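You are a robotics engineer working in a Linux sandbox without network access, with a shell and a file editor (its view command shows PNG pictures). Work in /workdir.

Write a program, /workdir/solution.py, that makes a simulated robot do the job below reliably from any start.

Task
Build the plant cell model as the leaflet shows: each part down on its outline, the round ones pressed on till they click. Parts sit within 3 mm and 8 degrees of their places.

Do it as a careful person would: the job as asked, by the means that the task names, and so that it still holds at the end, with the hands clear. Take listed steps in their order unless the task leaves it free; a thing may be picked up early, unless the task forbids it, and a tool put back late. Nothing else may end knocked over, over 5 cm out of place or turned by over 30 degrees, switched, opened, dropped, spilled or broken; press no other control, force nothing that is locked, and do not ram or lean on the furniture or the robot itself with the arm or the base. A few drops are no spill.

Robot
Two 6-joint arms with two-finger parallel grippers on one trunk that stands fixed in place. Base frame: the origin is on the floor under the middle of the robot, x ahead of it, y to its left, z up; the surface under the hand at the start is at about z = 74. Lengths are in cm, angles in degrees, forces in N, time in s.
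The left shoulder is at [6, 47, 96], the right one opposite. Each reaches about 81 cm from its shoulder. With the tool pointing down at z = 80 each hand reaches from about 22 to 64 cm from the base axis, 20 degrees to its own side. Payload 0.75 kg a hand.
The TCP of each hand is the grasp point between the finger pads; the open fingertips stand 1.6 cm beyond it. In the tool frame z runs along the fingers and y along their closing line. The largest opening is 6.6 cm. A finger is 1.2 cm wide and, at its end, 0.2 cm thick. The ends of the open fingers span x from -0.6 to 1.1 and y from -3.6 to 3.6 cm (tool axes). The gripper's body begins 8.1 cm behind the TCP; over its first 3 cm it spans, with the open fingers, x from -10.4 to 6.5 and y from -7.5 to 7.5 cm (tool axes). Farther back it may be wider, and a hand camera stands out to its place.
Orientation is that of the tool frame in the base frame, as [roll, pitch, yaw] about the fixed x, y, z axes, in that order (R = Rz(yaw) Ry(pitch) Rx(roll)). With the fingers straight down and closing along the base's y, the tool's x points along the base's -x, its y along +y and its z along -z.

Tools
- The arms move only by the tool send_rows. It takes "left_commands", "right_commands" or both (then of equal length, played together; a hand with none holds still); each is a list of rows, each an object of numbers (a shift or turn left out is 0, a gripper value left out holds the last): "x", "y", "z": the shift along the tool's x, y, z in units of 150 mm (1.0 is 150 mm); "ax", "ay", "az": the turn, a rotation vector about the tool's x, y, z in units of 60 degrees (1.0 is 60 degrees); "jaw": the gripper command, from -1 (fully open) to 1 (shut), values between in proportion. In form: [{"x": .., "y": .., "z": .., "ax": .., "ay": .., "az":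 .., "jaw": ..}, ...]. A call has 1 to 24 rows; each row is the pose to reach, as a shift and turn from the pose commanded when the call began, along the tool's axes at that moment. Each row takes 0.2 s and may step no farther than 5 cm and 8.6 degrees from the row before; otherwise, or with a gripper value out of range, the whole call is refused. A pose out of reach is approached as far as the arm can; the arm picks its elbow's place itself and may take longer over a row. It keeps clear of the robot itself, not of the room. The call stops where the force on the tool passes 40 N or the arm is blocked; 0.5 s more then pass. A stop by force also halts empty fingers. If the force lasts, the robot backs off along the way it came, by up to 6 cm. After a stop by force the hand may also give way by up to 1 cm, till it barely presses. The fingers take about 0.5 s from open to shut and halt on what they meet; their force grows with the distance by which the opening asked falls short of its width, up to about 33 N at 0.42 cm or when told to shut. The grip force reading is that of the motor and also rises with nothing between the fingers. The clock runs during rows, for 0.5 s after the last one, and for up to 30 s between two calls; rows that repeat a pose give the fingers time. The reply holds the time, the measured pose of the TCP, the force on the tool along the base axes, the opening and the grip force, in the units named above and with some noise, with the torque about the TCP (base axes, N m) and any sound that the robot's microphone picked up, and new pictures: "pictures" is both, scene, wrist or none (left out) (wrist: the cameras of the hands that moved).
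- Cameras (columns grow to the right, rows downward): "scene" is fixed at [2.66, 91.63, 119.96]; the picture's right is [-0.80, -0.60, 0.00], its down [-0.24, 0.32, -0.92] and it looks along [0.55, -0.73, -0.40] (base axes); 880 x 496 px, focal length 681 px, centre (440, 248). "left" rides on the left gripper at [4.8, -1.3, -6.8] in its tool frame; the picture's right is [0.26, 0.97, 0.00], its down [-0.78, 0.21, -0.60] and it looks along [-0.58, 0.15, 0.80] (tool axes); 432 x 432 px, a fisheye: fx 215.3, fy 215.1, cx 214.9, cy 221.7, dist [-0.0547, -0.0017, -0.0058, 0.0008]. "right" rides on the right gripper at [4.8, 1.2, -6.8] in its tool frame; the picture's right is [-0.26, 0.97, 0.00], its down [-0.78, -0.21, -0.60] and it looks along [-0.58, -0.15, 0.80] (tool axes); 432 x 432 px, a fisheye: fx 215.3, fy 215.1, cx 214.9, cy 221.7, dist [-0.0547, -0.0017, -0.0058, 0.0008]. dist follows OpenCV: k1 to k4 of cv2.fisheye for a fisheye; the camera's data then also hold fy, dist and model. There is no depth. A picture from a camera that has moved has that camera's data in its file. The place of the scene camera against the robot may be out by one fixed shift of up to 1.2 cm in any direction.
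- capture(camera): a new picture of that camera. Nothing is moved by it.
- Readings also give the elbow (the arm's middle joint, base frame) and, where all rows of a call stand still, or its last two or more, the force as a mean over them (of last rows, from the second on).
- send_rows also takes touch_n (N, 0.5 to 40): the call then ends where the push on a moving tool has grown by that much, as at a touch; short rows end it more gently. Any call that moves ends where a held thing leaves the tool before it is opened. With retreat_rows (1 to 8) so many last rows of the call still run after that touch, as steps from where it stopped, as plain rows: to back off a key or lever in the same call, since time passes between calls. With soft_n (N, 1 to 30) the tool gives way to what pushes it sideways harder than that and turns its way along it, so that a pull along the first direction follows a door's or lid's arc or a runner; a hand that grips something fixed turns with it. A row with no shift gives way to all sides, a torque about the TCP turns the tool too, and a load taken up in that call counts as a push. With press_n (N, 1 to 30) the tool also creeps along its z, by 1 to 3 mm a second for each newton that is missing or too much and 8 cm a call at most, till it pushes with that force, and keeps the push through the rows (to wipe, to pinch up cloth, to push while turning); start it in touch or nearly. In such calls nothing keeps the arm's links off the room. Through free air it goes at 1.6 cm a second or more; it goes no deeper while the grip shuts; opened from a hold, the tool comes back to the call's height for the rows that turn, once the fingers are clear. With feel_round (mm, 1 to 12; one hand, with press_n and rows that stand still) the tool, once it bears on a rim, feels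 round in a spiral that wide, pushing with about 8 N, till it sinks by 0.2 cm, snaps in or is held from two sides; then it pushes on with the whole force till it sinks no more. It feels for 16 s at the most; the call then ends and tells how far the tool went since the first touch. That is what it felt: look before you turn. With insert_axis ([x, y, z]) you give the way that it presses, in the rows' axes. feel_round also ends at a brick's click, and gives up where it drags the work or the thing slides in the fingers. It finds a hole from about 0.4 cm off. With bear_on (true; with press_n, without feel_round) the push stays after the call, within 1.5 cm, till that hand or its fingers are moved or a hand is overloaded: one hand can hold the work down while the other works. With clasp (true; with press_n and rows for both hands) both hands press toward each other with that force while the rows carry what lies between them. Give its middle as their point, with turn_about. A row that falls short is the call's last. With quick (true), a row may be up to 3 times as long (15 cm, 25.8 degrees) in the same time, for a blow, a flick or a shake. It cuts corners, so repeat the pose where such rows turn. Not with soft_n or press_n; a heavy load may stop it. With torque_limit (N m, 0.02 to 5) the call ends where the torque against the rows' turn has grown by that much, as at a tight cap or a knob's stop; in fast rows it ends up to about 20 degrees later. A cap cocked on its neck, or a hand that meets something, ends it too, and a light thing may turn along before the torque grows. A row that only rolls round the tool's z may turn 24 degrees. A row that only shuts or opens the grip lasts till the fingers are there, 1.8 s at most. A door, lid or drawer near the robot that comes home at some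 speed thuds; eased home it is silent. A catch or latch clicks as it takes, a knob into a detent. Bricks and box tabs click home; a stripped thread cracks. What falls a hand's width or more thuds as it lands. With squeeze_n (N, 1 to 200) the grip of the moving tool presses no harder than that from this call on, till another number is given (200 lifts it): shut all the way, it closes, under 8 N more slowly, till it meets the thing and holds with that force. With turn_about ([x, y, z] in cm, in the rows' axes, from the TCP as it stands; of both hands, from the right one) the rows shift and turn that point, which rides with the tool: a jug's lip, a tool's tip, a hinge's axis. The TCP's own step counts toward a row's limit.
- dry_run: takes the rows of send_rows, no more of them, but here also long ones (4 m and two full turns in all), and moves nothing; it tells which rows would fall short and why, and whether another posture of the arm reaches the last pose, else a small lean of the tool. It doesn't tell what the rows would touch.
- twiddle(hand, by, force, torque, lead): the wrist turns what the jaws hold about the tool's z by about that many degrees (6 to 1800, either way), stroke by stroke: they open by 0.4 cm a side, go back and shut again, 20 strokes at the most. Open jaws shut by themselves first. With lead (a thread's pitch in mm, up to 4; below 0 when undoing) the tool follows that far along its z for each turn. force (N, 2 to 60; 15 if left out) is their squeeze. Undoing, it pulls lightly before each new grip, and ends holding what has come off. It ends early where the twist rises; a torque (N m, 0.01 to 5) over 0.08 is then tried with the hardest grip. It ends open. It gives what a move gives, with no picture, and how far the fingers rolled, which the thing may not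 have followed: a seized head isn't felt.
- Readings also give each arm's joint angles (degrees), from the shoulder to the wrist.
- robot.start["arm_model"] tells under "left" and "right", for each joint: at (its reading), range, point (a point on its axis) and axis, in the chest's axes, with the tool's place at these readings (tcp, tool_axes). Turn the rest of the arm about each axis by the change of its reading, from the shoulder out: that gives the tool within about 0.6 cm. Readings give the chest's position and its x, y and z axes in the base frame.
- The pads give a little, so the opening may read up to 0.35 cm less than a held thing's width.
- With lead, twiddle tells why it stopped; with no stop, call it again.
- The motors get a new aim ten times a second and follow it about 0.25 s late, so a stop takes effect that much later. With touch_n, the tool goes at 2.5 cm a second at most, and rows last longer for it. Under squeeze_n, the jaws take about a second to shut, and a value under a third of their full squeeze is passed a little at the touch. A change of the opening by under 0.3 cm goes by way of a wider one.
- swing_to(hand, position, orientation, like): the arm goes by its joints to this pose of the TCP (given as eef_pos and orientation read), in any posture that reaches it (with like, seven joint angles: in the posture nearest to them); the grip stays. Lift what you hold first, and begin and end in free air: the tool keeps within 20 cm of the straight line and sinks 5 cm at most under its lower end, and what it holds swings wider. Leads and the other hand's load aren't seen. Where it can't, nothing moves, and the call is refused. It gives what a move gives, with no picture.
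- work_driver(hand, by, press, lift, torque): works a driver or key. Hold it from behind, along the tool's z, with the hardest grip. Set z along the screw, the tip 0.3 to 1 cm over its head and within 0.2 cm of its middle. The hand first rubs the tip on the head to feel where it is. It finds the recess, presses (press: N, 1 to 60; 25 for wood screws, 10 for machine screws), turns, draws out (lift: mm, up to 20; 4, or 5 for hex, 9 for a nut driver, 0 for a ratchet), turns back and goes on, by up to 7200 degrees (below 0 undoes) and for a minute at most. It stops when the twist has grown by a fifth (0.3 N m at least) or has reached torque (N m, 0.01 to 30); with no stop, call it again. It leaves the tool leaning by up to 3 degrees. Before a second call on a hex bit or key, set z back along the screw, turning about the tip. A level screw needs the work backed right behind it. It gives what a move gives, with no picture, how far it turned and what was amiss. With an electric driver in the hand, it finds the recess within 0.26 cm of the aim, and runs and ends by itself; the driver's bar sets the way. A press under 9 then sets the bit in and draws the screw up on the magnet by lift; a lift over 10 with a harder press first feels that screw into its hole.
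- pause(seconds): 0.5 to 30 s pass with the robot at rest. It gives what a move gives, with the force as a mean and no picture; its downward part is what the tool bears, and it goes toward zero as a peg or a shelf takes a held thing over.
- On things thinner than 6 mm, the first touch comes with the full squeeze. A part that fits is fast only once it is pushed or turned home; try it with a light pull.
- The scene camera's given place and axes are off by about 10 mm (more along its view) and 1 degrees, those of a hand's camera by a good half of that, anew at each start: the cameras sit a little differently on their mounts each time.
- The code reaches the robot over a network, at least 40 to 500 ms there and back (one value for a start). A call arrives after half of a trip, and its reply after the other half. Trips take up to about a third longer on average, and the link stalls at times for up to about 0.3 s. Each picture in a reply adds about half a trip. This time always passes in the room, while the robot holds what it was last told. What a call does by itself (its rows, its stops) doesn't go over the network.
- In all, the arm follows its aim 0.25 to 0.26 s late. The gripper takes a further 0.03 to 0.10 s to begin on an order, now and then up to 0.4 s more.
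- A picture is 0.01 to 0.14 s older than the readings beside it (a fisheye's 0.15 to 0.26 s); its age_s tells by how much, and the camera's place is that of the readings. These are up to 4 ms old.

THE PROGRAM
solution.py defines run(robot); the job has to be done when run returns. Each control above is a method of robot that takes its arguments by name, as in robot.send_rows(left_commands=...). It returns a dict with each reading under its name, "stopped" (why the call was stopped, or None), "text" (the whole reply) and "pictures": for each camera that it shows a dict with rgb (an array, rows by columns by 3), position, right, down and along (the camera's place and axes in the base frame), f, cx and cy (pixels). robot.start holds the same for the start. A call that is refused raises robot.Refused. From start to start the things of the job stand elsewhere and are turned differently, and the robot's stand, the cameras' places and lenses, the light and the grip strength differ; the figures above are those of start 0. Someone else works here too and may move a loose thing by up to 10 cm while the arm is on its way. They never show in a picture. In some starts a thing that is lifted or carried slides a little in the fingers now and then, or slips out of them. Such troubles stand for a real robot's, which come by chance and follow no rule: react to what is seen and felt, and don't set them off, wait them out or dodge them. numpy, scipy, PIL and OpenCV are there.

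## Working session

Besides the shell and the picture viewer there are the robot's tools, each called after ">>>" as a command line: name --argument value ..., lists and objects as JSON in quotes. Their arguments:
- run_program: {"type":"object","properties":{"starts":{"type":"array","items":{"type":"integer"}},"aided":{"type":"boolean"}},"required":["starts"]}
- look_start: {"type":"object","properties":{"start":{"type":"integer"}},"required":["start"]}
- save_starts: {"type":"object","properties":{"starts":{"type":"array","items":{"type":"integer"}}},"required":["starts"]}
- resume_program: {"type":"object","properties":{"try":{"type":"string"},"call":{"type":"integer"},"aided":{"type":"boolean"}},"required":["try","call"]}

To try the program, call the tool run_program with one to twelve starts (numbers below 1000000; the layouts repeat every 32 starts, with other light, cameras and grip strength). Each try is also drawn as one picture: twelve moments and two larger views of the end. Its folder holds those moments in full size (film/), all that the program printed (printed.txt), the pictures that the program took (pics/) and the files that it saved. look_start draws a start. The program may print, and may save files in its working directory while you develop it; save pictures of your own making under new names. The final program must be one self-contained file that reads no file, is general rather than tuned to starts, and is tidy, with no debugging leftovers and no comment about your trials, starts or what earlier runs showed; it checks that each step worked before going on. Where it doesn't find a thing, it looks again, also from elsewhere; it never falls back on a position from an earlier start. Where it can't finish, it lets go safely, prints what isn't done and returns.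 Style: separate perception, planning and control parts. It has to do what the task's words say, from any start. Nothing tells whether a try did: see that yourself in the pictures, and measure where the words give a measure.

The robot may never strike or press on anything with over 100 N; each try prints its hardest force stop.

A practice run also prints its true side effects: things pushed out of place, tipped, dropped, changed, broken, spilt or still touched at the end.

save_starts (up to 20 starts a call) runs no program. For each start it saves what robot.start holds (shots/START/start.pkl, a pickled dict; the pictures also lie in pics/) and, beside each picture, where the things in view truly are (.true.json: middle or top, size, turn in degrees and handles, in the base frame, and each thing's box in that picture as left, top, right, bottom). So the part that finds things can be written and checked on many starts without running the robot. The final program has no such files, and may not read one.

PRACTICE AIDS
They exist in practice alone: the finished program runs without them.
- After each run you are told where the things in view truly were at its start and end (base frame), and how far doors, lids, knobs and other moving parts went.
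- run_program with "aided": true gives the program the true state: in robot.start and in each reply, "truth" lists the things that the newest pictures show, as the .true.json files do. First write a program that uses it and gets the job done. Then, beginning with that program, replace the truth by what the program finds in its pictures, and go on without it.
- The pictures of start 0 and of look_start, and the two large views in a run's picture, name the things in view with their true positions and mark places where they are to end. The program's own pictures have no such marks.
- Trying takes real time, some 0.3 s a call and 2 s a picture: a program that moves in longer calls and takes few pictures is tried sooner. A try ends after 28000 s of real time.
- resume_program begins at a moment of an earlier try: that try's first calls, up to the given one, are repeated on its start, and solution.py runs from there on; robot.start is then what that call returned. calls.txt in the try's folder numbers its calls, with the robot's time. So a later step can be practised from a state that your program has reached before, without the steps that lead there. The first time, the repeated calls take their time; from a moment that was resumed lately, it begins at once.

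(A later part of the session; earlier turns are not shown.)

```bash
cd /workdir; cat runs/008_start11/log.txt | cut -c1-170
```

```text
  43   93 base (40.2,-1.2,76.00 y-90 l0) sights 10 worst [0.34 0.36 0.39]
  43   93    starch (67.1,-32.0,74.23 y0 l0)0.75
  43   93    vesicl (74.7,28.3,74.11 y-0 l0)1.00 (49.7,-26.5,74.57 y0 l0)0.99
  43   93    yellow (42.3,46.1,74.37 y116 l0)0.92
  43   93    teal r (43.8,32.9,74.60 y111 l0)0.94
  43   93    golgi  (25.1,-33.7,74.16 y-5 l0)1.00
  43   93    mitoch (42.9,20.4,74.38 y13 l0)1.00 (49.6,31.8,74.63 y81 l0)0.89 (48.5,-47.9,74.08 y166 l0)0.88
  43   93    chloro (55.7,-23.8,74.40 y37 l0)1.00 (49.8,-19.8,73.92 y171 l0)1.00 (52.6,18.7,74.65 y23 l0)1.00 (58.9,-81.2,74.21 y63 l0)0.42
  43   93    nucleu (61.4,34.6,74.52 y-1 l0)1.00
  43   93    nucleo (47.3,20.3,74.34 y0 l0)1.00
  43   93    vacuol (57.4,-36.5,74.50 y175 l0)1.00
  43   93 pull 0.0 None []
  43   93 TAKE starch grain right (67.1,-32.0,74.23 y0 l0) h165 t20 skew -0 gap 4.2 cost 1.6
  49  137     stand _surround [-0.11 -0.05 -0.08 -0.57] 0.97 (67.3,-31.8,74.11 y-0 l0) TRUE [66.8, -31.7] z74.0 y108 l0
  51  139     stand _surround [ 0.02 -0.01 -0.02 -0.52] 0.97 (67.3,-31.8,74.09 y-0 l0) TRUE [66.8, -31.7] z74.0 y108 l0
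  53  140     stand _check_gr [ 0.04 -0.05  0.22  0.31] 0.97 (67.4,-31.8,74.31 y1 l0) TRUE [66.9, -31.6] z74.2 y108 l0
  53  140   held [0.04 0.04 1.99] gap 2.07
  53  140 FIT 0 h-90 t20
  56  152     inhand [ 0.    0.   -0.01  0.07  0.08 -0.  ] 0.93
  56  152     sight [-0.    0.26  3.13  0.25  0.2  -0.04] 327 166
  58  154     inhand [-0.    0.   -0.    0.03 -0.01  0.  ] 0.88
  58  154     sight [ 0.07  0.02  1.15  0.07 -0.23  0.06] 307 145
  59  156    ! send_rows  snap
  59  156     down [ 0.08 -0.02  0.22 -0.27 -0.45  0.01]
  59  156     pressed True [ 0.08 -0.02  0.22] [-3.0, -4.3, 2.1]
  63  161     stand _check_sl [-0.04  0.14 -0.05  0.05] 0.50 (43.9,2.4,75.85 y-90 l0) TRUE [43.3, 2.6] z76.0 y-148 l0 slot[ 0. -0.] -58
  63  161   OK 0
  63  161 TAKE vesicle left (74.7,28.3,74.11 y-0 l0) h-15 t40 skew -0 gap 3.6 cost 7.6
  69  175     stand _surround [0.05 0.03 0.03 0.38] 0.92 (74.4,28.5,74.33 y0 l0) TRUE [73.9, 28.6] z74.0 y62 l0
  71  177     stand _check_gr [ 0.03  0.01 -0.04  0.63] 1.00 (74.4,28.6,74.29 y1 l0) TRUE [73.9, 28.6] z74.0 y62 l0
  71  177   held [1.18 0.01 1.8 ] gap 1.47
  71  177 SET (58.0,28.0,74.60 y75 l0) h60 t41
  76  189 TAKE vesicle left (58.1,28.2,74.60 y75 l0) h-135 t0 skew -0 gap 3.6 cost 0.0
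  81  201     stand _surround [ 0.04 -0.03  0.08  1.12] 1.00 (58.1,28.2,74.90 y76 l0) TRUE [57.6, 28.3] z74.6 y136 l0
  83  202     stand _surround [-0.01 -0.04 -0.03 -0.53] 1.00 (58.2,28.2,74.87 y75 l0) TRUE [57.6, 28.3] z74.6 y136 l0
  85  204     stand _check_gr [ 0.01 -0.02  0.03  0.55] 1.00 (58.1,28.3,74.90 y76 l0) TRUE [57.5, 28.4] z74.6 y136 l0
  85  204   held [0.38 0.01 1.78] gap 1.48
  85  204 FIT 1 h-165 t0
  87  208     inhand [-0.01 -0.01 -0.   -0.01 -0.01  0.01] 0.94
  87  208     sight [-0.    0.11  3.26 -0.05 -0.08 -0.12] 270 57
  89  210     inhand [ 0.01  0.    0.   -0.01 -0.06  0.01] 0.97
  89  210     sight [ 0.06  0.15  0.91  0.22 -0.18 -0.2 ] 207 39
  91  212     inhand [-0.   -0.   -0.   -0.03 -0.04  0.01] 0.94
  91  212     sight [ 0.05  0.09  1.27  0.03 -0.16  0.08] 212 42
  92  215    ! send_rows  snap
  92  215     down [ 0.04 -0.03  0.07  0.16 -0.15  0.01]
  92  215     pressed True [ 0.04 -0.03  0.07] [2.2, -3.8, 3.8]
  96  219     stand _check_sl [-0.01  0.01  0.02  0.07] 0.70 (36.0,2.2,75.99 y-90 l0) TRUE [35.5, 2.4] z76.0 y106 l0 slot[-0. -0.] 16
  96  219   OK 1
  96  219 TAKE vesicle right (49.7,-26.5,74.57 y0 l0) h30 t0 skew 0 gap 3.6 cost 0.0
 102  235     stand _surround [ 0.03  0.04  0.   -0.25] 1.00 (49.7,-26.4,74.60 y-0 l0) TRUE [49.2, -26.3] z74.6 y-90 l0
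 104  237     stand _surround [ 0.03 -0.01 -0.   -0.04] 1.00 (49.7,-26.4,74.60 y0 l0) TRUE [49.2, -26.3] z74.6 y-90 l0
 106  238     stand _check_gr [-0.02  0.01  0.01 -0.1 ] 0.97 (49.7,-26.4,74.61 y0 l0) TRUE [49.2, -26.3] z74.6 y-90 l0
 106  238   held [0.3  0.02 2.05] gap 1.49
 106  238 FIT 2 h-45 t0
 108  243     inhand [ 0.01  0.01 -0.03  0.13 -0.1   0.  ] 0.81
 108  243     sight [ 0.34 -0.1   3.08  0.06 -0.44  0.05] 194 67
 110  246     inhand [-0.   -0.01  0.04 -0.09  0.16 -0.  ] 0.94
 110  246     sight [-0.05 -0.09  1.19 -0.34  0.35 -0.02] 141 56
 111  248    ! send_rows  snap
 111  248     down [-0.04 -0.03  0.08  0.28  0.09  0.13]
 111  248     pressed True [-0.04 -0.03  0.08] [-6.3, -6.2, 0.2]
 115  252     stand _check_sl [-0.03 -0.02  0.06 -0.  ] 0.56 (34.6,-12.1,76.07 y-90 l0) TRUE [34.1, -12.0] z76.0 y-165 l0 slot[ 0.  -0.1] -75
 115  252   OK 2
 115  252 TAKE yellow reticulum left (42.3,46.1,74.37 y116 l0) h-64 t0 skew 0 gap 3.9 cost 0.0
 120  264     stand _surround [ 0.02 -0.05 -0.01 -0.11] 0.97 (42.4,46.3,74.17 y117 l0) TRUE [42.0, 46.5] z74.0 y117 l0
 122  266     stand _check_gr [-0.01 -0.02 -0.01  0.16] 0.96 (42.3,46.2,74.17 y118 l0) TRUE [41.8, 46.4] z74.0 y117 l0
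 122  266   held [0.17 0.02 1.94] gap 1.83
 122  266 FIT 3 h-90 t0
 124  271     inhand [ 0.   -0.   -0.01  0.04  0.08  0.05] 0.97
 124  271     sight [-0.07  0.11  2.99  0.24  0.04  0.3 ] 229 115
 126  273     inhand [ 0.    0.    0.01 -0.01  0.1  -0.02] 1.00
 126  273     sight [ 0.22  0.04  0.99  0.17 -0.46 -0.21] 198 90
 128  275     inhand [-0.   -0.   -0.    0.03  0.12  0.02] 0.97
 128  275     sight [-0.2  -0.13  1.24 -0.12  0.42  0.13] 220 83
 130  277     inhand [-0.    0.   -0.    0.    0.01 -0.01] 1.00
 130  277     sight [ 0.27  0.14  1.06  0.25 -0.62 -0.09] 197 91
 131  280     down [ 0.    0.02 -0.03 -0.05 -0.11 -0.15]
 132  281     pressed True [ 0.03  0.01 -0.03] [8.0, -11.7, 12.5]
 136  285     stand _check_sl [-0.03 -0.02  0.01 -0.14] 0.84 (32.5,5.6,75.99 y-90 l0) TRUE [32.0, 5.6] z76.0 y90 l0 slot[-0. -0.] 0
 136  285   OK 3
 136  285 TAKE teal reticulum left (43.8,32.9,74.60 y111 l0) h-69 t0 skew 0 gap 4.2 cost 0.0
 140  291     stand _surround [ 0.03 -0.   -0.    0.21] 0.98 (43.9,33.1,74.77 y111 l0) TRUE [43.4, 33.2] z74.6 y-70 l0
 142  292     stand _check_gr [ 0.   -0.02  0.03  0.17] 0.98 (44.0,33.1,74.80 y111 l0) TRUE [43.5, 33.2] z74.6 y-70 l0
 142  292   held [0.33 0.02 2.09] gap 2.1
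 142  292 FIT 4 h-98 t0
 144  296     inhand [-0.01 -0.   -0.01  0.    0.12 -0.05] 0.97
 144  296     sight [ 0.14  0.07  3.12  0.2  -0.01 -0.08] 187 129
 146  299     inhand [ 0.    0.    0.   -0.01  0.12  0.02] 0.97
 146  299     sight [ 0.13  0.18  0.97  0.18 -0.3   0.05] 143 111
 148  300     inhand [0.   0.   0.01 0.06 0.1  0.06] 0.94
 148  300     sight [-0.03 -0.16  1.37  0.04  0.05 -0.  ] 166 115
 150  302     inhand [-0.    0.   -0.01  0.09  0.05 -0.01] 0.97
 150  302     sight [ 0.15  0.01  1.04 -0.02 -0.18  0.16] 138 111
 151  305     down [ 0.02 -0.03  0.01 -0.03  0.   -0.1 ]
 152  306     pressed True [ 0.02 -0.06  0.  ] [8.4, -11.0, 13.3]
 156  310     stand _check_sl [ 0.    0.02  0.05 -0.11] 0.92 (36.6,7.7,76.05 y-98 l0) TRUE [36.1, 7.8] z76.0 y-98 l0 slot[ 0. -0.] 0
 156  310   OK 4
 156  310 TAKE golgi body right (25.1,-33.7,74.16 y-5 l0) h-5 t20 skew 0 gap 4.7 cost 1.1
 163  324     stand _surround [-0.05 -0.   -0.06 -0.18] 1.00 (25.1,-33.5,74.03 y-4 l0) TRUE [24.6, -33.4] z74.0 y175 l0
 165  325     stand _check_gr [-0.    0.01  0.    0.42] 1.00 (25.1,-33.5,74.03 y-4 l0) TRUE [24.6, -33.4] z74.0 y175 l0
 165  325   held [-0.19  0.01  2.17] gap 2.58
 165  325 FIT 5 h-80 t20
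 167  331     inhand [ 0.01 -0.    0.03  0.   -0.1  -0.2 ] 1.00
 167  331     sight [ 0.02 -0.13  3.11 -0.07 -0.01 -0.24] 163 88
 169  333     inhand [ 0.    0.   -0.02  0.04  0.02  0.19] 0.93
 169  333     sight [0.01 0.04 1.17 0.15 0.16 0.05] 127 64
 170  336     down [ 0.02  0.06 -0.01 -0.05  0.17 -0.14]
 171  337     pressed True [ 0.04  0.07 -0.03] [9.1, 11.4, 10.3]
 175  341     stand _check_sl [ 0.03  0.06 -0.04 -0.37] 1.00 (33.6,-2.0,76.01 y-80 l0) TRUE [33.1, -1.8] z76.0 y99 l0 slot[-0. -0.] -1
 175  341   OK 5
 175  341 TAKE mitochondrion left (42.9,20.4,74.38 y13 l0) h-167 t10 skew 0 gap 3.7 cost 0.4
 182  358     stand _surround [ 0.04  0.02 -0.01 -0.14] 0.92 (42.6,21.0,74.70 y15 l0) TRUE [42.1, 21.1] z74.6 y-165 l0
 184  360     stand _check_gr [ 0.01 -0.02  0.03  0.35] 0.94 (42.6,20.9,74.73 y16 l0) TRUE [42.1, 21.1] z74.6 y-165 l0
 184  360   held [0.54 0.02 1.98] gap 1.63
 184  360 FIT 6 h-60 t10
 186  365     inhand [-0.   -0.   -0.03  0.08 -0.14 -0.06] 1.00
 186  365     sight [-0.05  0.01  3.03  0.03 -0.35 -0.28] 113 38
 188  368     inhand [-0.   -0.   -0.    0.03  0.   -0.08] 0.93
 188  368     sight [-0.03  0.05  1.02  0.06 -0.02 -0.24] 95 40
 189  370     down [ 0.01 -0.03 -0.06 -0.15  0.07 -0.06]
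 190  372     pressed True [ 0.07 -0.03 -0.06] [4.9, -4.2, 12.8]
 194  376     stand _check_sl [-0.07 -0.02  0.04  0.23] 0.76 (47.3,8.8,76.12 y-60 l0) TRUE [46.9, 9.0] z76.0 y-60 l0 slot[ 0. -0.] 0
 194  376   OK 6
 194  376 TAKE mitochondrion left (49.6,31.8,74.63 y81 l0) h81 t25 skew 0 gap 3.7 cost 1.8
 199  386     stand _surround [ 0.03 -0.01 -0.04 -0.5 ] 0.83 (49.6,32.0,74.70 y80 l0) TRUE [49.2, 32.1] z74.6 y80 l0
 201  387     stand _check_gr [ 0.02  0.03 -0.04 -0.39] 0.82 (49.4,32.1,74.67 y79 l0) TRUE [49.0, 32.1] z74.6 y80 l0
 201  387   held [0.77 0.03 2.  ] gap 1.58
 201  387 FIT 7 h-69 t25
 204  394     inhand [-0.02 -0.01 -0.01  0.04  0.09  0.44] 0.92
 204  394     sight [ 0.11 -0.05  3.32  0.02 -0.08  0.56] 151 55
 206  396     inhand [-0.   -0.01 -0.01 -0.06  0.17  0.27] 0.88
 206  396     sight [-0.11 -0.05  0.91  0.04  0.26  0.16] 120 46
 208  398     inhand [-0.01  0.    0.02 -0.06 -0.03  0.24] 0.92
 208  398     sight [ 0.05  0.2   1.32  0.19 -0.07  0.3 ] 122 46
 210  400     inhand [-0.02 -0.    0.02 -0.05 -0.06  0.32] 0.88
 210  400     sight [ 0.2  -0.    1.38  0.01 -0.46  0.31] 122 46
 211  403     down [ 0.2   0.03  0.45  0.12 -0.46  0.19]
 212  404     pressed True [0.06 0.   0.18] [3.1, -5.4, 4.5]
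 216  408     stand _check_sl [-0.04 -0.01  0.    0.1 ] 0.76 (46.6,-3.0,76.09 y-70 l0) TRUE [46.1, -2.8] z76.0 y-70 l0 slot[ 0. -0.] 0
 216  408   OK 7
 216  408 TAKE mitochondrion right (48.5,-47.9,74.08 y166 l0) h-14 t0 skew 0 gap 3.7 cost 0.0
 221  421     stand _surround [ 0.01  0.01 -0.02 -0.3 ] 0.90 (48.6,-47.9,73.89 y166 l0) TRUE [48.0, -47.8] z74.0 y165 l0
 223  422     stand _check_gr [-0.01 -0.01  0.04  0.06] 0.98 (48.5,-48.0,73.93 y166 l0) TRUE [48.0, -47.9] z74.0 y165 l0
 223  422   held [0.16 0.01 1.9 ] gap 1.62
 223  422 FIT 8 h79 t0
 225  427     inhand [-0.   -0.   -0.   -0.01 -0.08 -0.08] 0.83
 225  427     sight [ 0.21  0.33  3.28  0.15 -0.28 -0.23] 123 138
 227  429     inhand [ 0.    0.    0.   -0.01 -0.02 -0.08] 0.93
 227  429     sight [ 0.15 -0.05  1.06  0.02 -0.27 -0.03] 100 121
 229  431     inhand [ 0.   -0.    0.   -0.02 -0.02  0.  ] 0.90
 229  431     sight [-0.03 -0.07  1.16 -0.14  0.02 -0.02] 102 122
 230  434     down [ 0.06 -0.03  0.03  0.02  0.13  0.04]
 231  435     pressed True [ 0.06 -0.01  0.01] [5.9, 9.5, 11.5]
 235  440     stand _check_sl [ 0.06 -0.01  0.04  0.28] 0.87 (33.3,-8.4,76.08 y-102 l0) TRUE [32.8, -8.2] z76.0 y-102 l0 slot[-0.  -0.1] 0
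 235  440   OK 8
 235  440 TAKE chloroplast left (52.6,18.7,74.65 y23 l0) h23 t15 skew 0 gap 4.1 cost 0.8
 240  451     stand _surround [ 0.06 -0.02  0.1  -0.07] 0.95 (52.6,18.9,74.76 y23 l0) TRUE [52.1, 19.0] z74.6 y-157 l0
 242  452     stand _check_gr [-0.01  0.02 -0.05  0.03] 0.96 (52.7,18.8,74.71 y23 l0) TRUE [52.2, 18.9] z74.6 y-157 l0
 242  452   held [0.69 0.02 2.26] gap 2.03
 242  452 FIT 9 h-82 t15
 244  458     inhand [-0.01  0.   -0.01 -0.03  0.01  0.25] 0.94
 244  458     sight [-0.08 -0.23  3.18 -0.06  0.13  0.29] 107 67
 246  460     inhand [-0.   -0.   -0.01 -0.11  0.03 -0.17] 0.91
 246  460     sight [ 0.27  0.16  1.3   0.12 -0.49 -0.08] 90 59
 248  462     inhand [ 0.    0.    0.   -0.05 -0.05  0.12] 0.91
 248  462     sight [-0.18 -0.05  0.88 -0.11  0.26  0.01] 75 57
 250  464     inhand [-0.    0.    0.   -0.02 -0.02  0.05] 0.88
 250  464     sight [ 0.02 -0.05  1.16 -0.15 -0.02  0.05] 82 63
 251  467     down [ 0.03  0.02  0.08  0.14 -0.32  0.09]
 252  468     pressed True [-0.01 -0.01 -0.04] [12.7, -10.4, 11.7]
 256  472     stand _check_sl [-0.08 -0.03  0.02  0.3 ] 0.77 (47.6,3.1,76.10 y-82 l0) TRUE [47.2, 3.2] z76.0 y98 l0 slot[0. 0.] 0
 256  472   OK 9
 256  472 TAKE chloroplast right (55.7,-23.8,74.40 y37 l0) h37 t10 skew 0 gap 4.1 cost 0.2
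 261  483     stand _surround [0.06 0.01 0.02 0.27] 0.92 (55.7,-23.7,74.54 y38 l0) TRUE [55.2, -23.6] z74.6 y-143 l0
 263  485     stand _check_gr [ 0.01 -0.    0.    0.32] 0.98 (55.7,-23.7,74.55 y38 l0) TRUE [55.2, -23.6] z74.7 y-143 l0
 263  485   held [ 0.45 -0.    2.06] gap 2.02
 263  485 FIT 10 h74 t10
 265  488     inhand [ 0.   -0.   -0.01  0.12 -0.02 -0.5 ] 0.90
 265  488     sight [ 0.12  0.26  3.11  0.26  0.13 -0.58] 128 105
 267  490     inhand [-0.1   0.04  0.06  0.42  0.64 -1.02] 0.84
 267  490     sight [-0.19  0.2   1.06  0.68  0.76 -0.96] 99 84
 269  492     inhand [-0.01  0.    0.    0.03 -0.   -0.12] 1.00
 269  492     sight [-0.11  0.15  1.1   0.17 -0.01 -0.29] 97 83
 271  494     inhand [ 0.    0.    0.    0.05  0.02 -0.  ] 1.00
 271  494     sight [-0.05  0.05  1.28  0.03  0.12  0.07] 101 83
 272  496     down [-0.08  0.04 -0.03  0.15  0.01 -0.05]
 273  498     pressed True [-0.1   0.03 -0.03] [6.1, 5.7, 9.3]
 277  502     stand _check_sl [ 0.03 -0.    0.01  1.06] 0.86 (46.8,-9.0,76.02 y-104 l0) TRUE [46.3, -8.9] z76.0 y-104 l0 slot[ 0.1 -0. ] 1
 277  502   OK 10
 277  502 TAKE chloroplast right (49.8,-19.8,73.94 y170 l0) h-10 t0 skew 0 gap 4.1 cost 1.2
 281  510     stand _surround [ 0.    0.03 -0.04 -0.25] 0.94 (49.8,-19.7,73.94 y171 l0) TRUE [49.3, -19.6] z74.0 y-10 l0
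 283  512     stand _surround [ 0.02  0.01  0.02 -0.02] 0.93 (49.8,-19.7,73.96 y171 l0) TRUE [49.3, -19.6] z74.0 y-10 l0
 285  514     stand _surround [-0.03  0.   -0.02 -0.03] 0.90 (49.8,-19.7,73.94 y171 l0) TRUE [49.3, -19.6] z74.0 y-10 l0
 287  515     stand _check_gr [ 0.13 -0.01  0.06  2.91] 0.92 (49.7,-19.6,74.00 y173 l0) TRUE [49.2, -19.5] z74.0 y-6 l1
 287  515   held [0.61 0.01 2.49] gap 2.02
 287  515 FIT 11 h-3 t0
 289  518     inhand [ 0.    0.    0.   -0.06  0.06  0.38] 1.00
 289  518     sight [0.   0.17 3.03 0.15 0.13 0.23] 106 65
 291  520     inhand [ 0.    0.    0.01 -0.01  0.04  0.1 ] 1.00
 291  520     sight [ 0.13  0.05  0.9   0.07 -0.08  0.13] 89 48
 293  522     inhand [ 0.   -0.    0.    0.    0.02 -0.03] 1.00
 293  522     sight [-0.1   0.    1.19  0.15  0.08 -0.12] 94 51
 294  525     down [-0.04 -0.04  0.12 -0.07  0.06 -0.18]
 295  526     pressed True [ 0.02  0.04 -0.01] [7.2, 7.3, 9.8]
 299  530     stand _check_sl [-0.21  0.09  0.28 -1.84] 0.78 (40.0,-12.4,76.28 y-2 l0) TRUE [39.6, -12.3] z76.0 y0 l0 slot[ 0.  -0.1] 0
 299  530   OK 11
 299  530 TAKE nucleus left (61.4,34.6,74.52 y-1 l0) h-16 t10 skew -0 gap 6.6 cost 0.2
 302  538 SETBACK take the nucleus isn't where it was
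 302  538 TAKE nucleus left (59.5,32.5,74.18 y1 l0) h-134 t0 skew 0 gap 6.6 cost 0.0
 306  546     stand _surround [-0.49 -0.23 -0.07  0.74] 0.40 (58.7,32.1,74.25 y2 l0) TRUE [58.6, 32.7] z74.6 y91 l0
 308  548     stand _surround [-0.04  0.02  0.01  0.62] 0.41 (58.6,32.1,74.26 y2 l0) TRUE [58.5, 32.7] z74.6 y91 l0
 310  549     stand _check_gr [-0.   -0.02  0.01  1.31] 0.36 (58.5,32.2,74.26 y2 l0) TRUE [58.5, 32.7] z74.6 y90 l0
 312  552 SETBACK take the grip on the nucleus didn't hold
 312  552 TAKE nucleus left (58.6,32.1,74.26 y1 l0) h91 t0 skew -0 gap 6.6 cost 0.0
 318  565     stand _surround [-0.35  0.36  0.02  0.92] 0.41 (58.7,33.4,74.07 y2 l0) TRUE [58.5, 32.7] z74.6 y90 l0
 320  567     stand _surround [ 0.05 -0.   -0.01  0.81] 0.46 (58.8,33.4,74.06 y2 l0) TRUE [58.4, 32.8] z74.6 y91 l0
 322  569     stand _check_gr [-0.18  0.04  0.04 -0.76] 0.47 (58.4,33.4,74.11 y0 l0) TRUE [58.2, 32.8] z74.6 y90 l0
 322  569   held [0.19 0.18 2.37] gap 4.89
 322  569 FIT 12 h16 t0
 324  573     inhand [ 0.   -0.   -0.    0.14  0.07 -0.04] 0.45
 324  573     sight [-0.11 -0.35  3.03  0.07  0.59  0.09] 39 65
 326  576     inhand [-0.    0.01  0.    0.21  0.02 -0.03] 0.45
 326  576     sight [-0.21 -0.17  0.77 -0.12  0.41  0.05] 27 53
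 328  578     inhand [ 0.    0.   -0.01  0.18  0.01 -0.03] 0.49
 328  578     sight [-0.08 -0.06  1.07  0.22  0.29  0.  ] 28 55
 329  580     down [-0.03 -0.04 -0.   -0.06 -0.1  -0.06]
 333  586     pressed False [-0.58 -0.29 -0.74] [8.6, -8.4, 30.9]
 336  589     inhand [-0.01  0.01 -0.   -0.03 -0.03 -0.  ] 0.15
 336  589     sight [-0.17  0.1   1.14  0.1   0.24  0.14] 28 51
 338  591     inhand [ 0.01 -1.18  0.92 -0.56  0.25 -0.3 ] 0.31
 338  591     sight [ 0.02 -1.27  2.05 -0.54  0.28 -0.44] 30 53
 340  593     inhand [-0.05  0.39 -0.02 33.55  0.9   0.27] 0.58
 340  593     sight [-0.21  0.37  0.99 33.51  0.6   0.25] 17 46
 341  595     down [-0.06  0.26  0.87  2.51 -1.05  0.67]
 342  596     pressed False [-0.19  0.27  0.82] [-6.0, 1.2, 14.9]
 345  599     inhand [ 0.   -0.01 -0.    0.01  0.01  0.  ] 0.52
 345  599     sight [-0.54 -0.23  0.77  1.38  0.64  0.54] 34 60
 347  601     inhand [-0.    0.    0.    0.01  0.01  0.  ] 0.51
 347  601     sight [-0.41 -0.23  0.78  1.37  0.55  0.38] 38 61
 349  603     inhand [-0.    0.    0.   -0.01  0.   -0.  ] 0.56
 349  603     sight [-0.44 -0.22  0.75  0.84  0.09  0.77] 40 58
 350  606     down [-0.45 -0.13  0.69  0.9   0.2   1.21]
 351  607     pressed False [-0.47 -0.13  0.69] [20.9, -19.4, 16.2]
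 354  610     inhand [ 0.   -0.01  0.   -0.01  0.02  0.  ] 0.52
 354  610     sight [-0.6  -0.29  0.76  1.2   0.4   0.64] 36 62
 356  611     inhand [ 0.   -0.    0.   -0.01  0.02  0.  ] 0.52
 356  611     sight [-0.61 -0.28  0.77  1.14  0.35  0.58] 36 61
 358  613     inhand [-0. -0.  0. -0.  0.  0.] 0.55
 358  613     sight [-0.55 -0.24  0.75  1.13  0.34  0.4 ] 36 58
 359  616     down [-0.36 -0.03  0.74  1.41  0.06  1.  ]
 360  617     pressed False [-0.4  -0.05  0.72] [21.3, -19.3, 15.5]
 365  623     stand _check_sl [-0.69 -0.69 -0.04  0.06] 0.36 (41.2,8.1,76.01 y-90 l0) TRUE [40.6, 8.3] z75.8 y21 l14 slot[-0.7 -0.8] -69
 365  623 SETBACK fit the nucleus doesn't sit on its outline
 365  623 TAKE nucleus left (41.2,8.1,76.01 y-90 l0) h-15 t0 skew 0 gap 6.6 cost 0.0
 370  630     stand _surround [-0.12  0.53 -0.07  0.04] 0.31 (41.9,8.1,76.16 y-90 l0) TRUE [40.6, 8.3] z75.8 y21 l14 slot[-0.7 -0.8] -69
 371  632 SETBACK take the fingers didn't get round the nucleus
 371  632 TAKE nucleus left (41.3,7.9,76.23 y-90 l0) h-60 t0 skew 0 gap 6.6 cost 0.0
 376  638     stand _surround [ 0.26  0.16 -0.07 -0.4 ] 0.44 (41.3,7.6,76.11 y-90 l0) TRUE [40.6, 8.3] z75.8 y21 l14 slot[-0.7 -0.8] -69
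 378  640     stand _surround [-0.04 -0.02  0.02 -0.06] 0.37 (41.3,7.6,76.12 y-90 l0) TRUE [40.5, 8.3] z75.8 y21 l14 slot[-0.7 -0.9] -69
 379  642 SETBACK take the fingers didn't get round the nucleus
 379  642 TAKE nucleus left (41.3,7.6,76.11 y-90 l0) h-60 t0 skew 0 gap 6.6 cost 0.0
 384  648     stand _surround [ 0.14 -0.01  0.06 -0.45] 0.36 (41.3,7.6,76.16 y-90 l0) TRUE [40.5, 8.3] z75.8 y21 l14 slot[-0.7 -0.9] -69
 385  650 SETBACK take the fingers didn't get round the nucleus
 385  650 TAKE nucleus left (41.3,7.7,76.11 y-90 l0) h-60 t0 skew 0 gap 6.6 cost 0.0
 390  656     stand _surround [0.14 0.25 0.12 0.17] 0.44 (41.6,7.6,76.22 y-89 l0) TRUE [40.5, 8.3] z75.8 y21 l14 slot[-0.7 -0.9] -69
 392  657     stand _surround [-0.13 -0.35 -0.    1.03] 0.39 (41.3,7.7,76.22 y-89 l0) TRUE [40.5, 8.3] z75.8 y21 l14 slot[-0.7 -0.9] -69
 393  659 SETBACK take the fingers didn't get round the nucleus
 393  659 TAKE nucleus left (41.6,7.6,76.22 y-90 l0) h-75 t0 skew 0 gap 6.6 cost 0.0
 398  665     stand _surround [ 0.66  0.1  -0.02 -0.3 ] 0.40 (41.4,7.5,75.96 y-90 l0) TRUE [40.7, 8.4] z75.8 y23 l14 slot[-0.8 -0.7] -67
 400  667     stand _surround [-0.4  -0.1   0.09 -1.02] 0.53 (41.3,7.9,76.05 y-91 l0) TRUE [40.8, 8.5] z75.8 y25 l14 slot[-0.9 -0.6] -65
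 402  669     stand _surround [-0.05 -0.01  0.04  1.07] 0.51 (41.3,7.9,76.09 y-88 l0) TRUE [40.7, 8.5] z75.8 y25 l14 slot[-0.9 -0.7] -65
 403  671 SETBACK take the fingers didn't get round the nucleus
 403  671 END placed 12 real 1183 cpu 81 pics 147
```

```bash
cd /workdir; cat dev/load.py dev/show.py; cat runs/008_start12/log.txt | cut -c1-170 | tail -n +12
```

```text
import glob,pickle,time,json,os,sys
for _f in sorted(glob.glob('/workdir/src/*.py')): exec(compile(open(_f).read(),_f,'exec'))
np.set_printoptions(precision=2,suppress=True,linewidth=200)
def cam_pose(p):
    u,_,vt=np.linalg.svd(np.array([p['right'],p['down'],p['along']],float).T); return frame(p['position'],u@vt)
_L={}
def getlens(p):
    k=(p['f'],p['cx'],p['cy'])
    if k not in _L: _L[k]=Lens(p)
    return _L[k]
def save(n,im): cv2.imwrite('/workdir/v/'+n+'.png',np.ascontiguousarray(np.clip(im,0,255).astype(np.uint8)[...,::-1]))
def grid(ims,cols):
    ims=list(ims)
    while len(ims)%cols: ims.append(np.zeros_like(ims[0]))
    return np.vstack([np.hstack(ims[i:i+cols]) for i in range(0,len(ims),cols)])
def big(rgb,s=2): return cv2.resize(np.clip(rgb,0,255).astype(np.uint8),None,fx=s,fy=s,interpolation=cv2.INTER_CUBIC)
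def dots(im,uv,s=2,col=(0,0,255),r=1):
    for u in np.reshape(uv,(-1,2)):
        if np.isfinite(u).all() and abs(u).max()<2000: cv2.circle(im,tuple(np.int32(((u+.5)*s-.5)*16)),int(r*16),col,-1,cv2.LINE_AA,4)
from load import *
def getlog(run):
    L=pickle.load(open(f'/workdir/runs/{run}/log.pkl','rb')); E=pickle.load(open(f'/workdir/runs/{run}/extra.pkl','rb'))
    for e in E: e['pic']=L[e['i']][2]['pictures'][e['h']]; e['truth']=L[e['i']][2].get('truth')
    f=f'/workdir/runs/{run}/models.pkl'
    if os.path.exists(f):
        M=pickle.load(open(f,'rb')); st=L[0][2]; mod={}
        for h,(vals,mount) in M.items():
            mod[h]=ArmModel(Kinematics(st['arm_model'][h],np.array(st['chest position'])),mount); mod[h].values=vals
        for e in E: m=mod[e['h']]; e['tool']=m.tool(e['joints']); e['mount']=m.mount; e['cam']=e['tool']@e['mount']; e['model']=m
    return L,E
def eview(e):
    return View(e['pic']['rgb'],getlens(e['pic']),e['cam'],Fingers(e['mount'],e['gap']),e['G'][e['h']]@level_frame(*e['base']['centre'][:2],76,e['base']['yaw']))
def crop(e,s=3,box=(130,110,310,290),g=.8):
    im=big((e['pic']['rgb'][box[1]:box[3],box[0]:box[2]]/255.)**g*255,s); cv2.putText(im,f"{e['i']} {e['tag']} {e.get('kind','')}",(2,12),0,.45,(0,0,255),1); return im
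S7=[0,2,3,6,9,10,14,15]
K={k.name:k for k in KINDS}
def overlay(v,sh,pose,size=190,txt='',g=.75,pose2=None):
    P=sh.outline(pose)[0]; px=v.lens.pixels(carry(pose,P)); c=(px.max(0)+px.min(0))/2; r=int((px.max(0)-px.min(0)).max()/2*1.25+5)
    o=np.round(c).astype(int)-r; im=cv2.getRectSubPix(v.rgb,(2*r+1,2*r+1),tuple(map(float,o+r))); s=size/(2*r+1)
    im=cv2.resize(((np.clip(im,0,255)/255)**g*255).astype(np.uint8),(size,size),interpolation=cv2.INTER_CUBIC)
    if pose2 is not None: dots(im,v.lens.pixels(carry(pose2,sh.outline(pose2)[0][::2]))-o,s,(255,0,255),.6)
    dots(im,px[::2]-o,s,(0,255,255),.8); cr=sh.edges(pose)[0][64:]
    if len(cr): dots(im,v.lens.pixels(carry(pose,cr[::2]))-o,s,(255,255,255),.6)
    cv2.putText(im,txt,(1,11),0,.4,(255,255,255),1); return im
  43  102 pull 8.0 left []
  54  154 pulled (45.6,4.5,76.00 y-91 l0)
  54  154 TAKE starch grain left (31.0,5.1,74.12 y0 l0) h-60 t10 skew -0 gap 4.2 cost 0.2
  58  161     stand _surround [-0.06 -0.03  0.04 -0.23] 0.77 (30.8,5.1,74.34 y-0 l0) TRUE [31.0, 4.7] z74.0 y-31 l0
  60  163     stand _check_gr [ 0.01 -0.02  0.04  0.34] 0.71 (30.9,5.1,74.38 y0 l0) TRUE [31.1, 4.7] z74.0 y-31 l0
  60  163   held [ 0.51 -0.    1.94] gap 2.06
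  60  163 FIT 0 h-47 t10
  62  167     inhand [ 0.    0.   -0.08 -0.1  -0.05 -0.  ] 0.92
  62  167     sight [ 0.13 -0.18  3.18 -0.23 -0.12  0.14] 355 81
  64  169     inhand [ 0.01 -0.01 -0.02 -0.05  0.01 -0.  ] 0.79
  64  169     sight [-0.06  0.1   0.87  0.24  0.1   0.01] 281 74
  65  172     down [ 0.19 -0.39  0.8  -0.99 -0.37 -0.02]
  66  174     pressed False [ 0.2  -0.37  0.78] [3.6, -4.1, 9.2]
  69  177     inhand [-0.01  0.02  0.01 -0.02  0.02 -0.  ] 0.92
  69  177     sight [-0.14  0.09  1.04  0.13  0.27 -0.07] 290 76
  71  179     inhand [-0.01 -0.    0.01 -0.    0.02 -0.  ] 0.95
  71  179     sight [ 0.07 -0.07  1.3  -0.13 -0.07  0.38] 305 77
  72  182    ! send_rows  snap
  72  182     down [-0.07 -0.03  0.18 -0.1  -0.11  0.11]
  72  182     pressed True [-0.07 -0.03  0.18] [-10.1, 8.3, 1.9]
  76  187     stand _check_sl [ 0.   -0.05  0.06  0.11] 0.83 (49.1,7.9,76.06 y-91 l0) TRUE [49.3, 7.5] z76.0 y-16 l0 slot[0.04 0.04] 75
  76  187   OK 0
  76  187 TAKE vesicle left (34.1,36.0,74.11 y0 l0) h-15 t0 skew -0 gap 3.6 cost 0.1
  80  196     stand _surround [-0.01 -0.03  0.07 -0.34] 0.94 (34.1,35.9,74.02 y0 l0) TRUE [34.3, 35.6] z74.0 y71 l0
  82  197     stand _check_gr [-0.05  0.03  0.09  0.09] 0.88 (34.0,35.9,74.12 y0 l0) TRUE [34.3, 35.5] z74.0 y70 l0
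  82  197   held [0.43 0.01 1.7 ] gap 1.46
  82  197 FIT 1 h14 t0
  84  202     inhand [ 0.04  0.01 -0.02 -0.13 -0.12  0.02] 1.00
  84  202     sight [-0.11 -0.06  3.23 -0.03 -0.08 -0.02] 298 106
  86  205     inhand [ 0.    0.   -0.01 -0.07 -0.04  0.01] 0.93
  86  205     sight [-0.03  0.19  1.06  0.13  0.12 -0.19] 232 84
  88  207     inhand [ 0.    0.   -0.   -0.09 -0.06 -0.02] 1.00
  88  207     sight [-0.05  0.05  1.29  0.03 -0.1  -0.2 ] 246 86
  89  210    ! send_rows  snap
  89  210     down [-0.02 -0.01  0.06 -0.03  0.16  0.13]
  89  210     pressed True [-0.02 -0.01  0.06] [4.2, -5.1, 5.4]
  93  215     stand _check_sl [ 0.14 -0.17  0.34  0.07] 0.77 (41.1,7.8,76.35 y-91 l0) TRUE [41.5, 7.5] z76.0 y96 l0 slot[-0.03  0.04] 7
  93  215   OK 1
  93  215 TAKE vesicle right (60.2,-17.0,74.37 y-0 l0) h30 t15 skew 0 gap 3.6 cost 0.7
  99  230     stand _surround [ 0.03  0.    0.   -0.25] 0.94 (60.0,-16.9,74.54 y-0 l0) TRUE [60.0, -17.3] z74.6 y173 l0
 101  232     stand _check_gr [-0.71 -0.46  0.04 -0.53] 0.63 (59.3,-17.4,74.58 y-1 l0) TRUE [59.2, -17.7] z74.6 y-152 l9
 101  232   held [ 1.53 -0.04  1.75] gap 1.39
 101  232 FIT 2 h44 t15
 102  234    ! send_rows stopped in row 6 (right hand): the held thing left the tool; the commanded pose is now the measured one 
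 102  234 SETBACK fit the vesicle slipped out
 102  234 TAKE vesicle right (57.4,-15.5,74.00 y1 l0) h31 t15 skew 0 gap 3.6 cost 1.1
 106  240 SETBACK take the vesicle isn't where it was
 106  240 LOOK FOR vesicle
 108  244 TAKE vesicle right (39.9,-19.4,74.33 y0 l0) h-45 t0 skew -0 gap 3.6 cost 0.0
 113  255     stand _surround [-0.04  0.24  0.03  0.19] 0.36 (40.3,-18.8,74.32 y1 l0) TRUE [40.1, -19.2] z74.2 y-171 l118
 114  257 SETBACK take the fingers didn't get round the vesicle
 114  257 TAKE vesicle right (40.3,-19.1,74.29 y0 l0) h30 t0 skew 0 gap 3.6 cost 0.0
 118  264     stand _surround [ 0.06  0.12  0.11 -0.21] 0.53 (40.4,-18.8,74.29 y0 l0) TRUE [40.2, -19.0] z74.2 y-171 l118
 120  267     stand _surround [ 0.01  0.    0.07 -0.31] 0.48 (40.4,-18.8,74.36 y0 l0) TRUE [40.2, -19.0] z74.2 y-170 l118
 122  269     stand _surround [-0.08 -0.04  0.11 -0.18] 0.62 (40.4,-18.8,74.47 y0 l0) TRUE [40.2, -19.0] z74.2 y-170 l118
 124  271     stand _check_gr [ 0.02  0.24  0.   -0.03] 0.37 (40.4,-18.7,74.48 y0 l0) TRUE [40.4, -19.3] z74.3 y-157 l112
 126  275 SETBACK take the grip on the vesicle didn't hold
 126  275 TAKE vesicle right (40.4,-18.8,74.47 y0 l0) h30 t0 skew 0 gap 3.6 cost 0.0
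 130  280     stand _surround [ 0.12  0.14 -0.01 -0.44] 0.45 (40.7,-18.8,74.22 y-0 l0) TRUE [40.5, -19.1] z74.2 y-170 l114
 132  282     stand _surround [ 0.07  0.07 -0.04 -0.53] 0.45 (40.8,-18.8,74.18 y-0 l0) TRUE [40.5, -19.0] z74.2 y-169 l114
 134  284     stand _surround [ 0.01  0.01 -0.03 -0.42] 0.42 (40.8,-18.8,74.16 y-0 l0) TRUE [40.5, -19.0] z74.2 y-169 l114
 135  287 SETBACK take the fingers didn't get round the vesicle
 135  287 TAKE vesicle right (40.8,-18.8,74.16 y0 l0) h45 t0 skew 0 gap 3.6 cost 0.3
 139  292     stand _surround [ 0.11  0.05 -0.03  0.23] 0.48 (40.9,-18.7,74.07 y1 l0) TRUE [40.6, -19.0] z74.2 y-169 l114
 141  294     stand _surround [ 0.09  0.17 -0.05 -0.22] 0.47 (41.0,-18.5,74.02 y0 l0) TRUE [40.7, -18.9] z74.2 y-171 l114
 143  296     stand _surround [ 0.04  0.03 -0.05 -0.13] 0.58 (41.0,-18.5,73.97 y0 l0) TRUE [40.7, -18.9] z74.2 y-171 l114
 144  299 SETBACK take the fingers didn't get round the vesicle
 144  299 TAKE vesicle right (41.0,-18.5,73.97 y0 l0) h60 t0 skew 0 gap 3.6 cost 0.7
 148  305     stand _surround [-0.04 -0.05 -0.03 -0.75] 0.47 (40.8,-18.7,74.51 y-0 l0) TRUE [40.7, -18.9] z74.2 y-171 l114
 150  306     stand _check_gr [-0.06  0.1   0.02 -0.1 ] 0.29 (40.7,-18.7,74.53 y0 l0) TRUE [40.9, -19.0] z74.3 y-164 l109
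 152  310 SETBACK take the grip on the vesicle didn't hold
 152  310 TAKE vesicle right (40.8,-18.7,74.51 y0 l0) h45 t0 skew 0 gap 3.6 cost 0.0
 157  317     stand _surround [-0.08 -0.03  0.08 -0.01] 0.50 (41.1,-18.7,74.27 y0 l0) TRUE [40.9, -19.0] z74.3 y-170 l109
 159  320     stand _surround [ 0.05  0.04 -0.02 -0.29] 0.47 (41.1,-18.7,74.25 y0 l0) TRUE [40.9, -18.9] z74.3 y-170 l109
 161  322     stand _surround [ 0.02  0.03  0.01 -0.62] 0.52 (41.1,-18.7,74.26 y-0 l0) TRUE [40.9, -18.9] z74.3 y-170 l109
 162  324 SETBACK take the fingers didn't get round the vesicle
 162  324 END placed 2 real 501 cpu 48 pics 62
```

```bash
cd /workdir; cat runs/008_start2/log.txt | cut -c1-170 | head -120
```

```text
  43   93 base (48.4,1.6,76.00 y4 l0) sights 0 worst []
  43   93    starch (36.6,-36.1,74.31 y-0 l0)0.97 (61.5,-36.9,74.32 y0 l0)0.48
  43   93    vesicl (33.5,-22.4,74.06 y-2 l0)1.00 (54.7,18.5,73.99 y-8 l0)0.97 (35.0,-19.2,74.14 y0 l0)0.94
  43   93    yellow (37.5,40.1,73.83 y45 l0)0.93
  43   93    teal r (52.8,37.0,74.21 y59 l0)1.00
  43   93    golgi  (48.0,-14.2,74.00 y15 l0)0.97 (46.3,-16.4,74.23 y18 l0)0.81
  43   93    mitoch (68.3,38.7,74.10 y76 l0)0.98 (47.4,-43.9,74.12 y116 l0)0.91 (56.3,44.8,74.23 y21 l0)0.74
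  43   93    chloro (38.6,-41.4,74.04 y44 l0)1.00 (36.2,22.2,73.78 y146 l0)1.00 (35.9,-13.5,73.70 y155 l0)0.97 (34.5,-16.6,73.81 y156 l0)0.36
  43   93    nucleu (55.2,26.3,74.88 y0 l0)1.00
  43   93    nucleo (43.4,34.8,73.92 y7 l0)1.00
  43   93    vacuol (55.2,-32.3,74.12 y172 l0)0.95
  43   93 pull 9.9 left []
  46  133 SETBACK pull_base the cell base isn't where it was
  46  133 pull 8.8 left []
  56  149 pulled (39.9,3.1,76.00 y5 l0)
  56  149 TAKE starch grain right (36.6,-36.1,74.31 y-0 l0) h105 t15 skew -0 gap 4.2 cost 0.7
  62  164     stand _surround [ 0.08  0.35 -0.11 -0.27] 0.89 (36.7,-34.3,74.02 y-1 l0) TRUE [37.0, -34.4] z74.0 y109 l0
  64  166     stand _surround [ 0.03  0.    0.01 -0.09] 0.91 (36.8,-34.3,74.03 y-0 l0) TRUE [37.0, -34.4] z74.0 y109 l0
  66  168     stand _check_gr [-0.03  0.03  0.03  0.11] 0.90 (36.8,-34.3,74.05 y-0 l0) TRUE [37.1, -34.4] z74.0 y109 l0
  66  168   held [0.49 0.02 2.03] gap 2.08
  66  168 FIT 0 h65 t15
  68  174     inhand [ 0.   -0.04  0.02  0.01  0.07  0.01] 0.90
  68  174     sight [-0.22 -0.23  3.68  1.42  2.6   0.44] 9 95
  70  176     inhand [ 0.01  0.   -0.01  0.01  0.02 -0.  ] 0.81
  70  176     sight [ 0.08 -0.05  1.15  0.05 -0.14 -0.2 ] 6 75
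  71  179     down [-0.04  0.28  0.18  0.55 -0.02  0.18]
  75  185     pressed False [ 0.15 -0.56 -0.42] [10.3, 13.6, 26.4]
  76  186    ! send_rows stopped in row 2 (right hand): the force on the tool passed its limit at 40 N (the readings are from after the stop); the commanded pose is now t
  78  188     inhand [-0.08  0.32  0.62 10.69  0.86 -0.19] 0.92
  78  188     sight [ 0.09  1.07  3.44 11.48  2.02  1.  ] 10 78
  80  190     inhand [-0.   -0.01 -0.02  0.   -0.03 -0.  ] 0.89
  80  190     sight [-0.41  0.51  3.6   3.21  0.35 -0.58] 6 93
  82  193     inhand [ 0.    0.02 -0.01 -0.04 -0.01 -0.  ] 1.00
  82  193     sight [ 0.13  0.28  2.88  1.68  0.54 -0.14] 6 86
  83  198     down [ 0.04  0.65  2.49  2.52  0.42 -0.16]
  84  199     pressed False [0.04 0.38 2.  ] [6.9, 11.6, 1.2]
  87  202     inhand [-0.    0.01 -0.01 -0.02 -0.02 -0.  ] 0.95
  87  202     sight [-0.05  0.47  3.6   2.32  0.58 -0.04] 7 90
  89  205     inhand [-0.    0.01 -0.01 -0.02 -0.01 -0.  ] 0.92
  89  205     sight [0.11 0.42 3.52 1.84 0.22 0.05] 7 92
  91  208     inhand [ 0.01 -0.   -0.01 -0.02  0.01  0.  ] 0.92
  91  208     sight [-0.02  0.52  3.67  2.05  0.63 -0.11] 7 93
  92  212     down [-0.02  0.42  1.56  1.8   0.36  0.14]
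  93  214     pressed False [ 0.03 -0.02  0.64] [7.6, 15.6, 0.0]
  96  217     inhand [-0.    0.01 -0.   -0.03  0.01  0.  ] 0.92
  96  217     sight [ 0.05  0.23  2.33  1.44  0.2  -0.48] 6 80
  98  219     inhand [-0.   -0.    0.01 -0.06 -0.01 -0.  ] 0.97
  98  219     sight [0.01 0.22 2.67 1.33 0.43 0.09] 5 84
 100  222     inhand [ 0.    0.   -0.01 -0.03 -0.   -0.  ] 0.90
 100  222     sight [ 0.08  0.48  3.37  1.9   0.31 -0.03] 8 91
 101  226     down [-0.03  0.54  1.97  2.17  0.48 -0.1 ]
 102  227     pressed False [ 0.   -0.05  0.77] [10.3, 18.8, -1.5]
 107  233     stand _check_sl [0.69 0.15 0.01 0.2 ] 0.42 (37.0,6.4,75.50 y3 l4) TRUE [36.8, 6.8] z76.0 y78 l0
 107  233 SETBACK fit the starch grain doesn't sit on its outline
 107  233 TAKE starch grain left (37.0,6.4,75.50 y3 l4) h-42 t6 skew -0 gap 4.2 cost 2.0
 112  246 SETBACK take the starch grain isn't where it was
 112  246 TAKE starch grain right (61.5,-36.9,74.32 y0 l0) h0 t15 skew 0 gap 4.2 cost 0.6
 115  255 SETBACK take the starch grain isn't where it was
 115  255 LOOK FOR starch grain
 134  310 TAKE starch grain left (36.8,6.9,75.79 y0 l0) h30 t0 skew 0 gap 4.2 cost 0.0
 138  317     stand _surround [-0.06 -0.08  0.13 -0.74] 0.77 (36.9,6.7,76.11 y-1 l0) TRUE [36.8, 6.8] z76.0 y78 l0
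 140  319     stand _surround [ 0.01 -0.03  0.02  0.01] 0.80 (36.9,6.7,76.14 y0 l0) TRUE [36.8, 6.8] z76.0 y78 l0
 142  321     stand _check_gr [ 0.   -0.02  0.    0.02] 0.93 (36.9,6.7,76.14 y0 l0) TRUE [36.8, 6.8] z76.0 y78 l0
 142  321   held [ 0.46 -0.02  1.79] gap 2.1
 142  321 FIT 0 h-57 t0
 144  326     inhand [-0.02  0.02 -0.04 -0.   -0.12 -0.01] 0.93
 144  326     sight [-0.32  0.2   3.31  0.23  0.15 -2.6 ] 1 161
 146  328     inhand [ 0.05  0.04 -0.07  1.46 -6.04 -0.15] 0.74
 146  328     sight [ 0.07  0.02  0.98  1.15 -5.67 -0.09] 3 141
 147  331     down [-0.06  0.14  0.3   0.07 -0.18 -0.04]
 151  336    ! send_rows stopped in row 3 (left hand): the force on the tool passed its limit at 40 N (the readings are from after the stop); the commanded pose is now th
 151  336     pressed False [-0.23  0.04  0.09] [-4.7, 5.9, 1.3]
 154  339     inhand [ 0.1   0.05  0.05 -0.14  0.15  0.  ] 0.88
 154  339     sight [ 0.29  0.09  1.52 -0.14 -0.2  -0.3 ] 0 150
 156  341     inhand [ 0.01 -0.02  0.03 -0.06  0.08 -0.  ] 0.90
 156  341     sight [ 0.27  0.1   2.03  0.71 -0.63  0.14] 1 153
 158  344     inhand [-0.01 -0.01  0.02 -0.01  0.06  0.  ] 0.90
 158  344     sight [ 0.47  0.23  2.25  0.77 -0.89  0.15] 1 150
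 159  348     down [ 0.42  0.2   0.91  0.67 -0.72  0.06]
 160  349     pressed False [0.41 0.19 0.83] [3.8, -3.8, 0.3]
 163  352     inhand [-0.01 -0.    0.01 -0.04  0.03 -0.01] 0.93
 163  352     sight [ 0.29  0.16  1.98  0.66 -0.71 -0.1 ] 0 151
 165  354     inhand [-0.01 -0.    0.01 -0.01  0.04 -0.01] 0.93
 165  354     sight [ 0.37  0.13  2.13  0.56 -0.66 -0.1 ] 1 151
 167  357     inhand [ 0.    0.    0.01 -0.04  0.03 -0.01] 0.90
 167  357     sight [ 0.19  0.02  1.94  0.38 -0.4  -0.12] 1 153
 168  360     down [ 0.45  0.18  0.64  0.67 -0.7  -0.23]
 169  362     pressed False [0.37 0.02 0.53] [5.5, -5.0, 1.1]
 172  364     inhand [ 0.   -0.    0.   -0.03  0.03 -0.01] 0.82
 172  364     sight [ 0.12  0.14  1.9   0.24 -0.19 -0.31] 0 153
 174  367     inhand [-0.   -0.   -0.   -0.01  0.   -0.02] 0.93
 174  367     sight [ 0.27  0.18  1.99  0.36 -0.5  -0.02] 0 149
 176  369     inhand [-0.   -0.    0.   -0.01  0.02 -0.01] 0.88
 176  369     sight [ 0.33  0.22  2.11  0.43 -0.52 -0.01] 0 149
 177  373     down [ 0.43  0.24  0.84  0.68 -0.95 -0.11]
 178  374     pressed False [0.45 0.21 0.84] [-2.2, 2.1, 1.0]
 183  380     stand _check_sl [ 0.51 -0.82  0.1   0.12] 0.72 (36.8,5.3,76.04 y6 l0) TRUE [36.8, 5.5] z76.0 y-5 l0
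 183  380 SETBACK fit the starch grain doesn't sit on its outline
 183  380 TAKE starch grain left (36.8,5.3,76.04 y6 l0) h-84 t0 skew 0 gap 4.2 cost 0.0
 187  386 SETBACK take the starch grain isn't where it was
 187  386 TAKE starch grain right (61.7,-21.3,74.38 y0 l0) h30 t15 skew 0 gap 4.2 cost 0.7
 190  396 SETBACK take the starch grain isn't where it was
 190  396 SETBACK _move_part the starch grain is out of reach
 190  396 SETBACK _move_part the starch grain is out of reach
 190  396 END placed 0 real 622 cpu 70 pics 66
```

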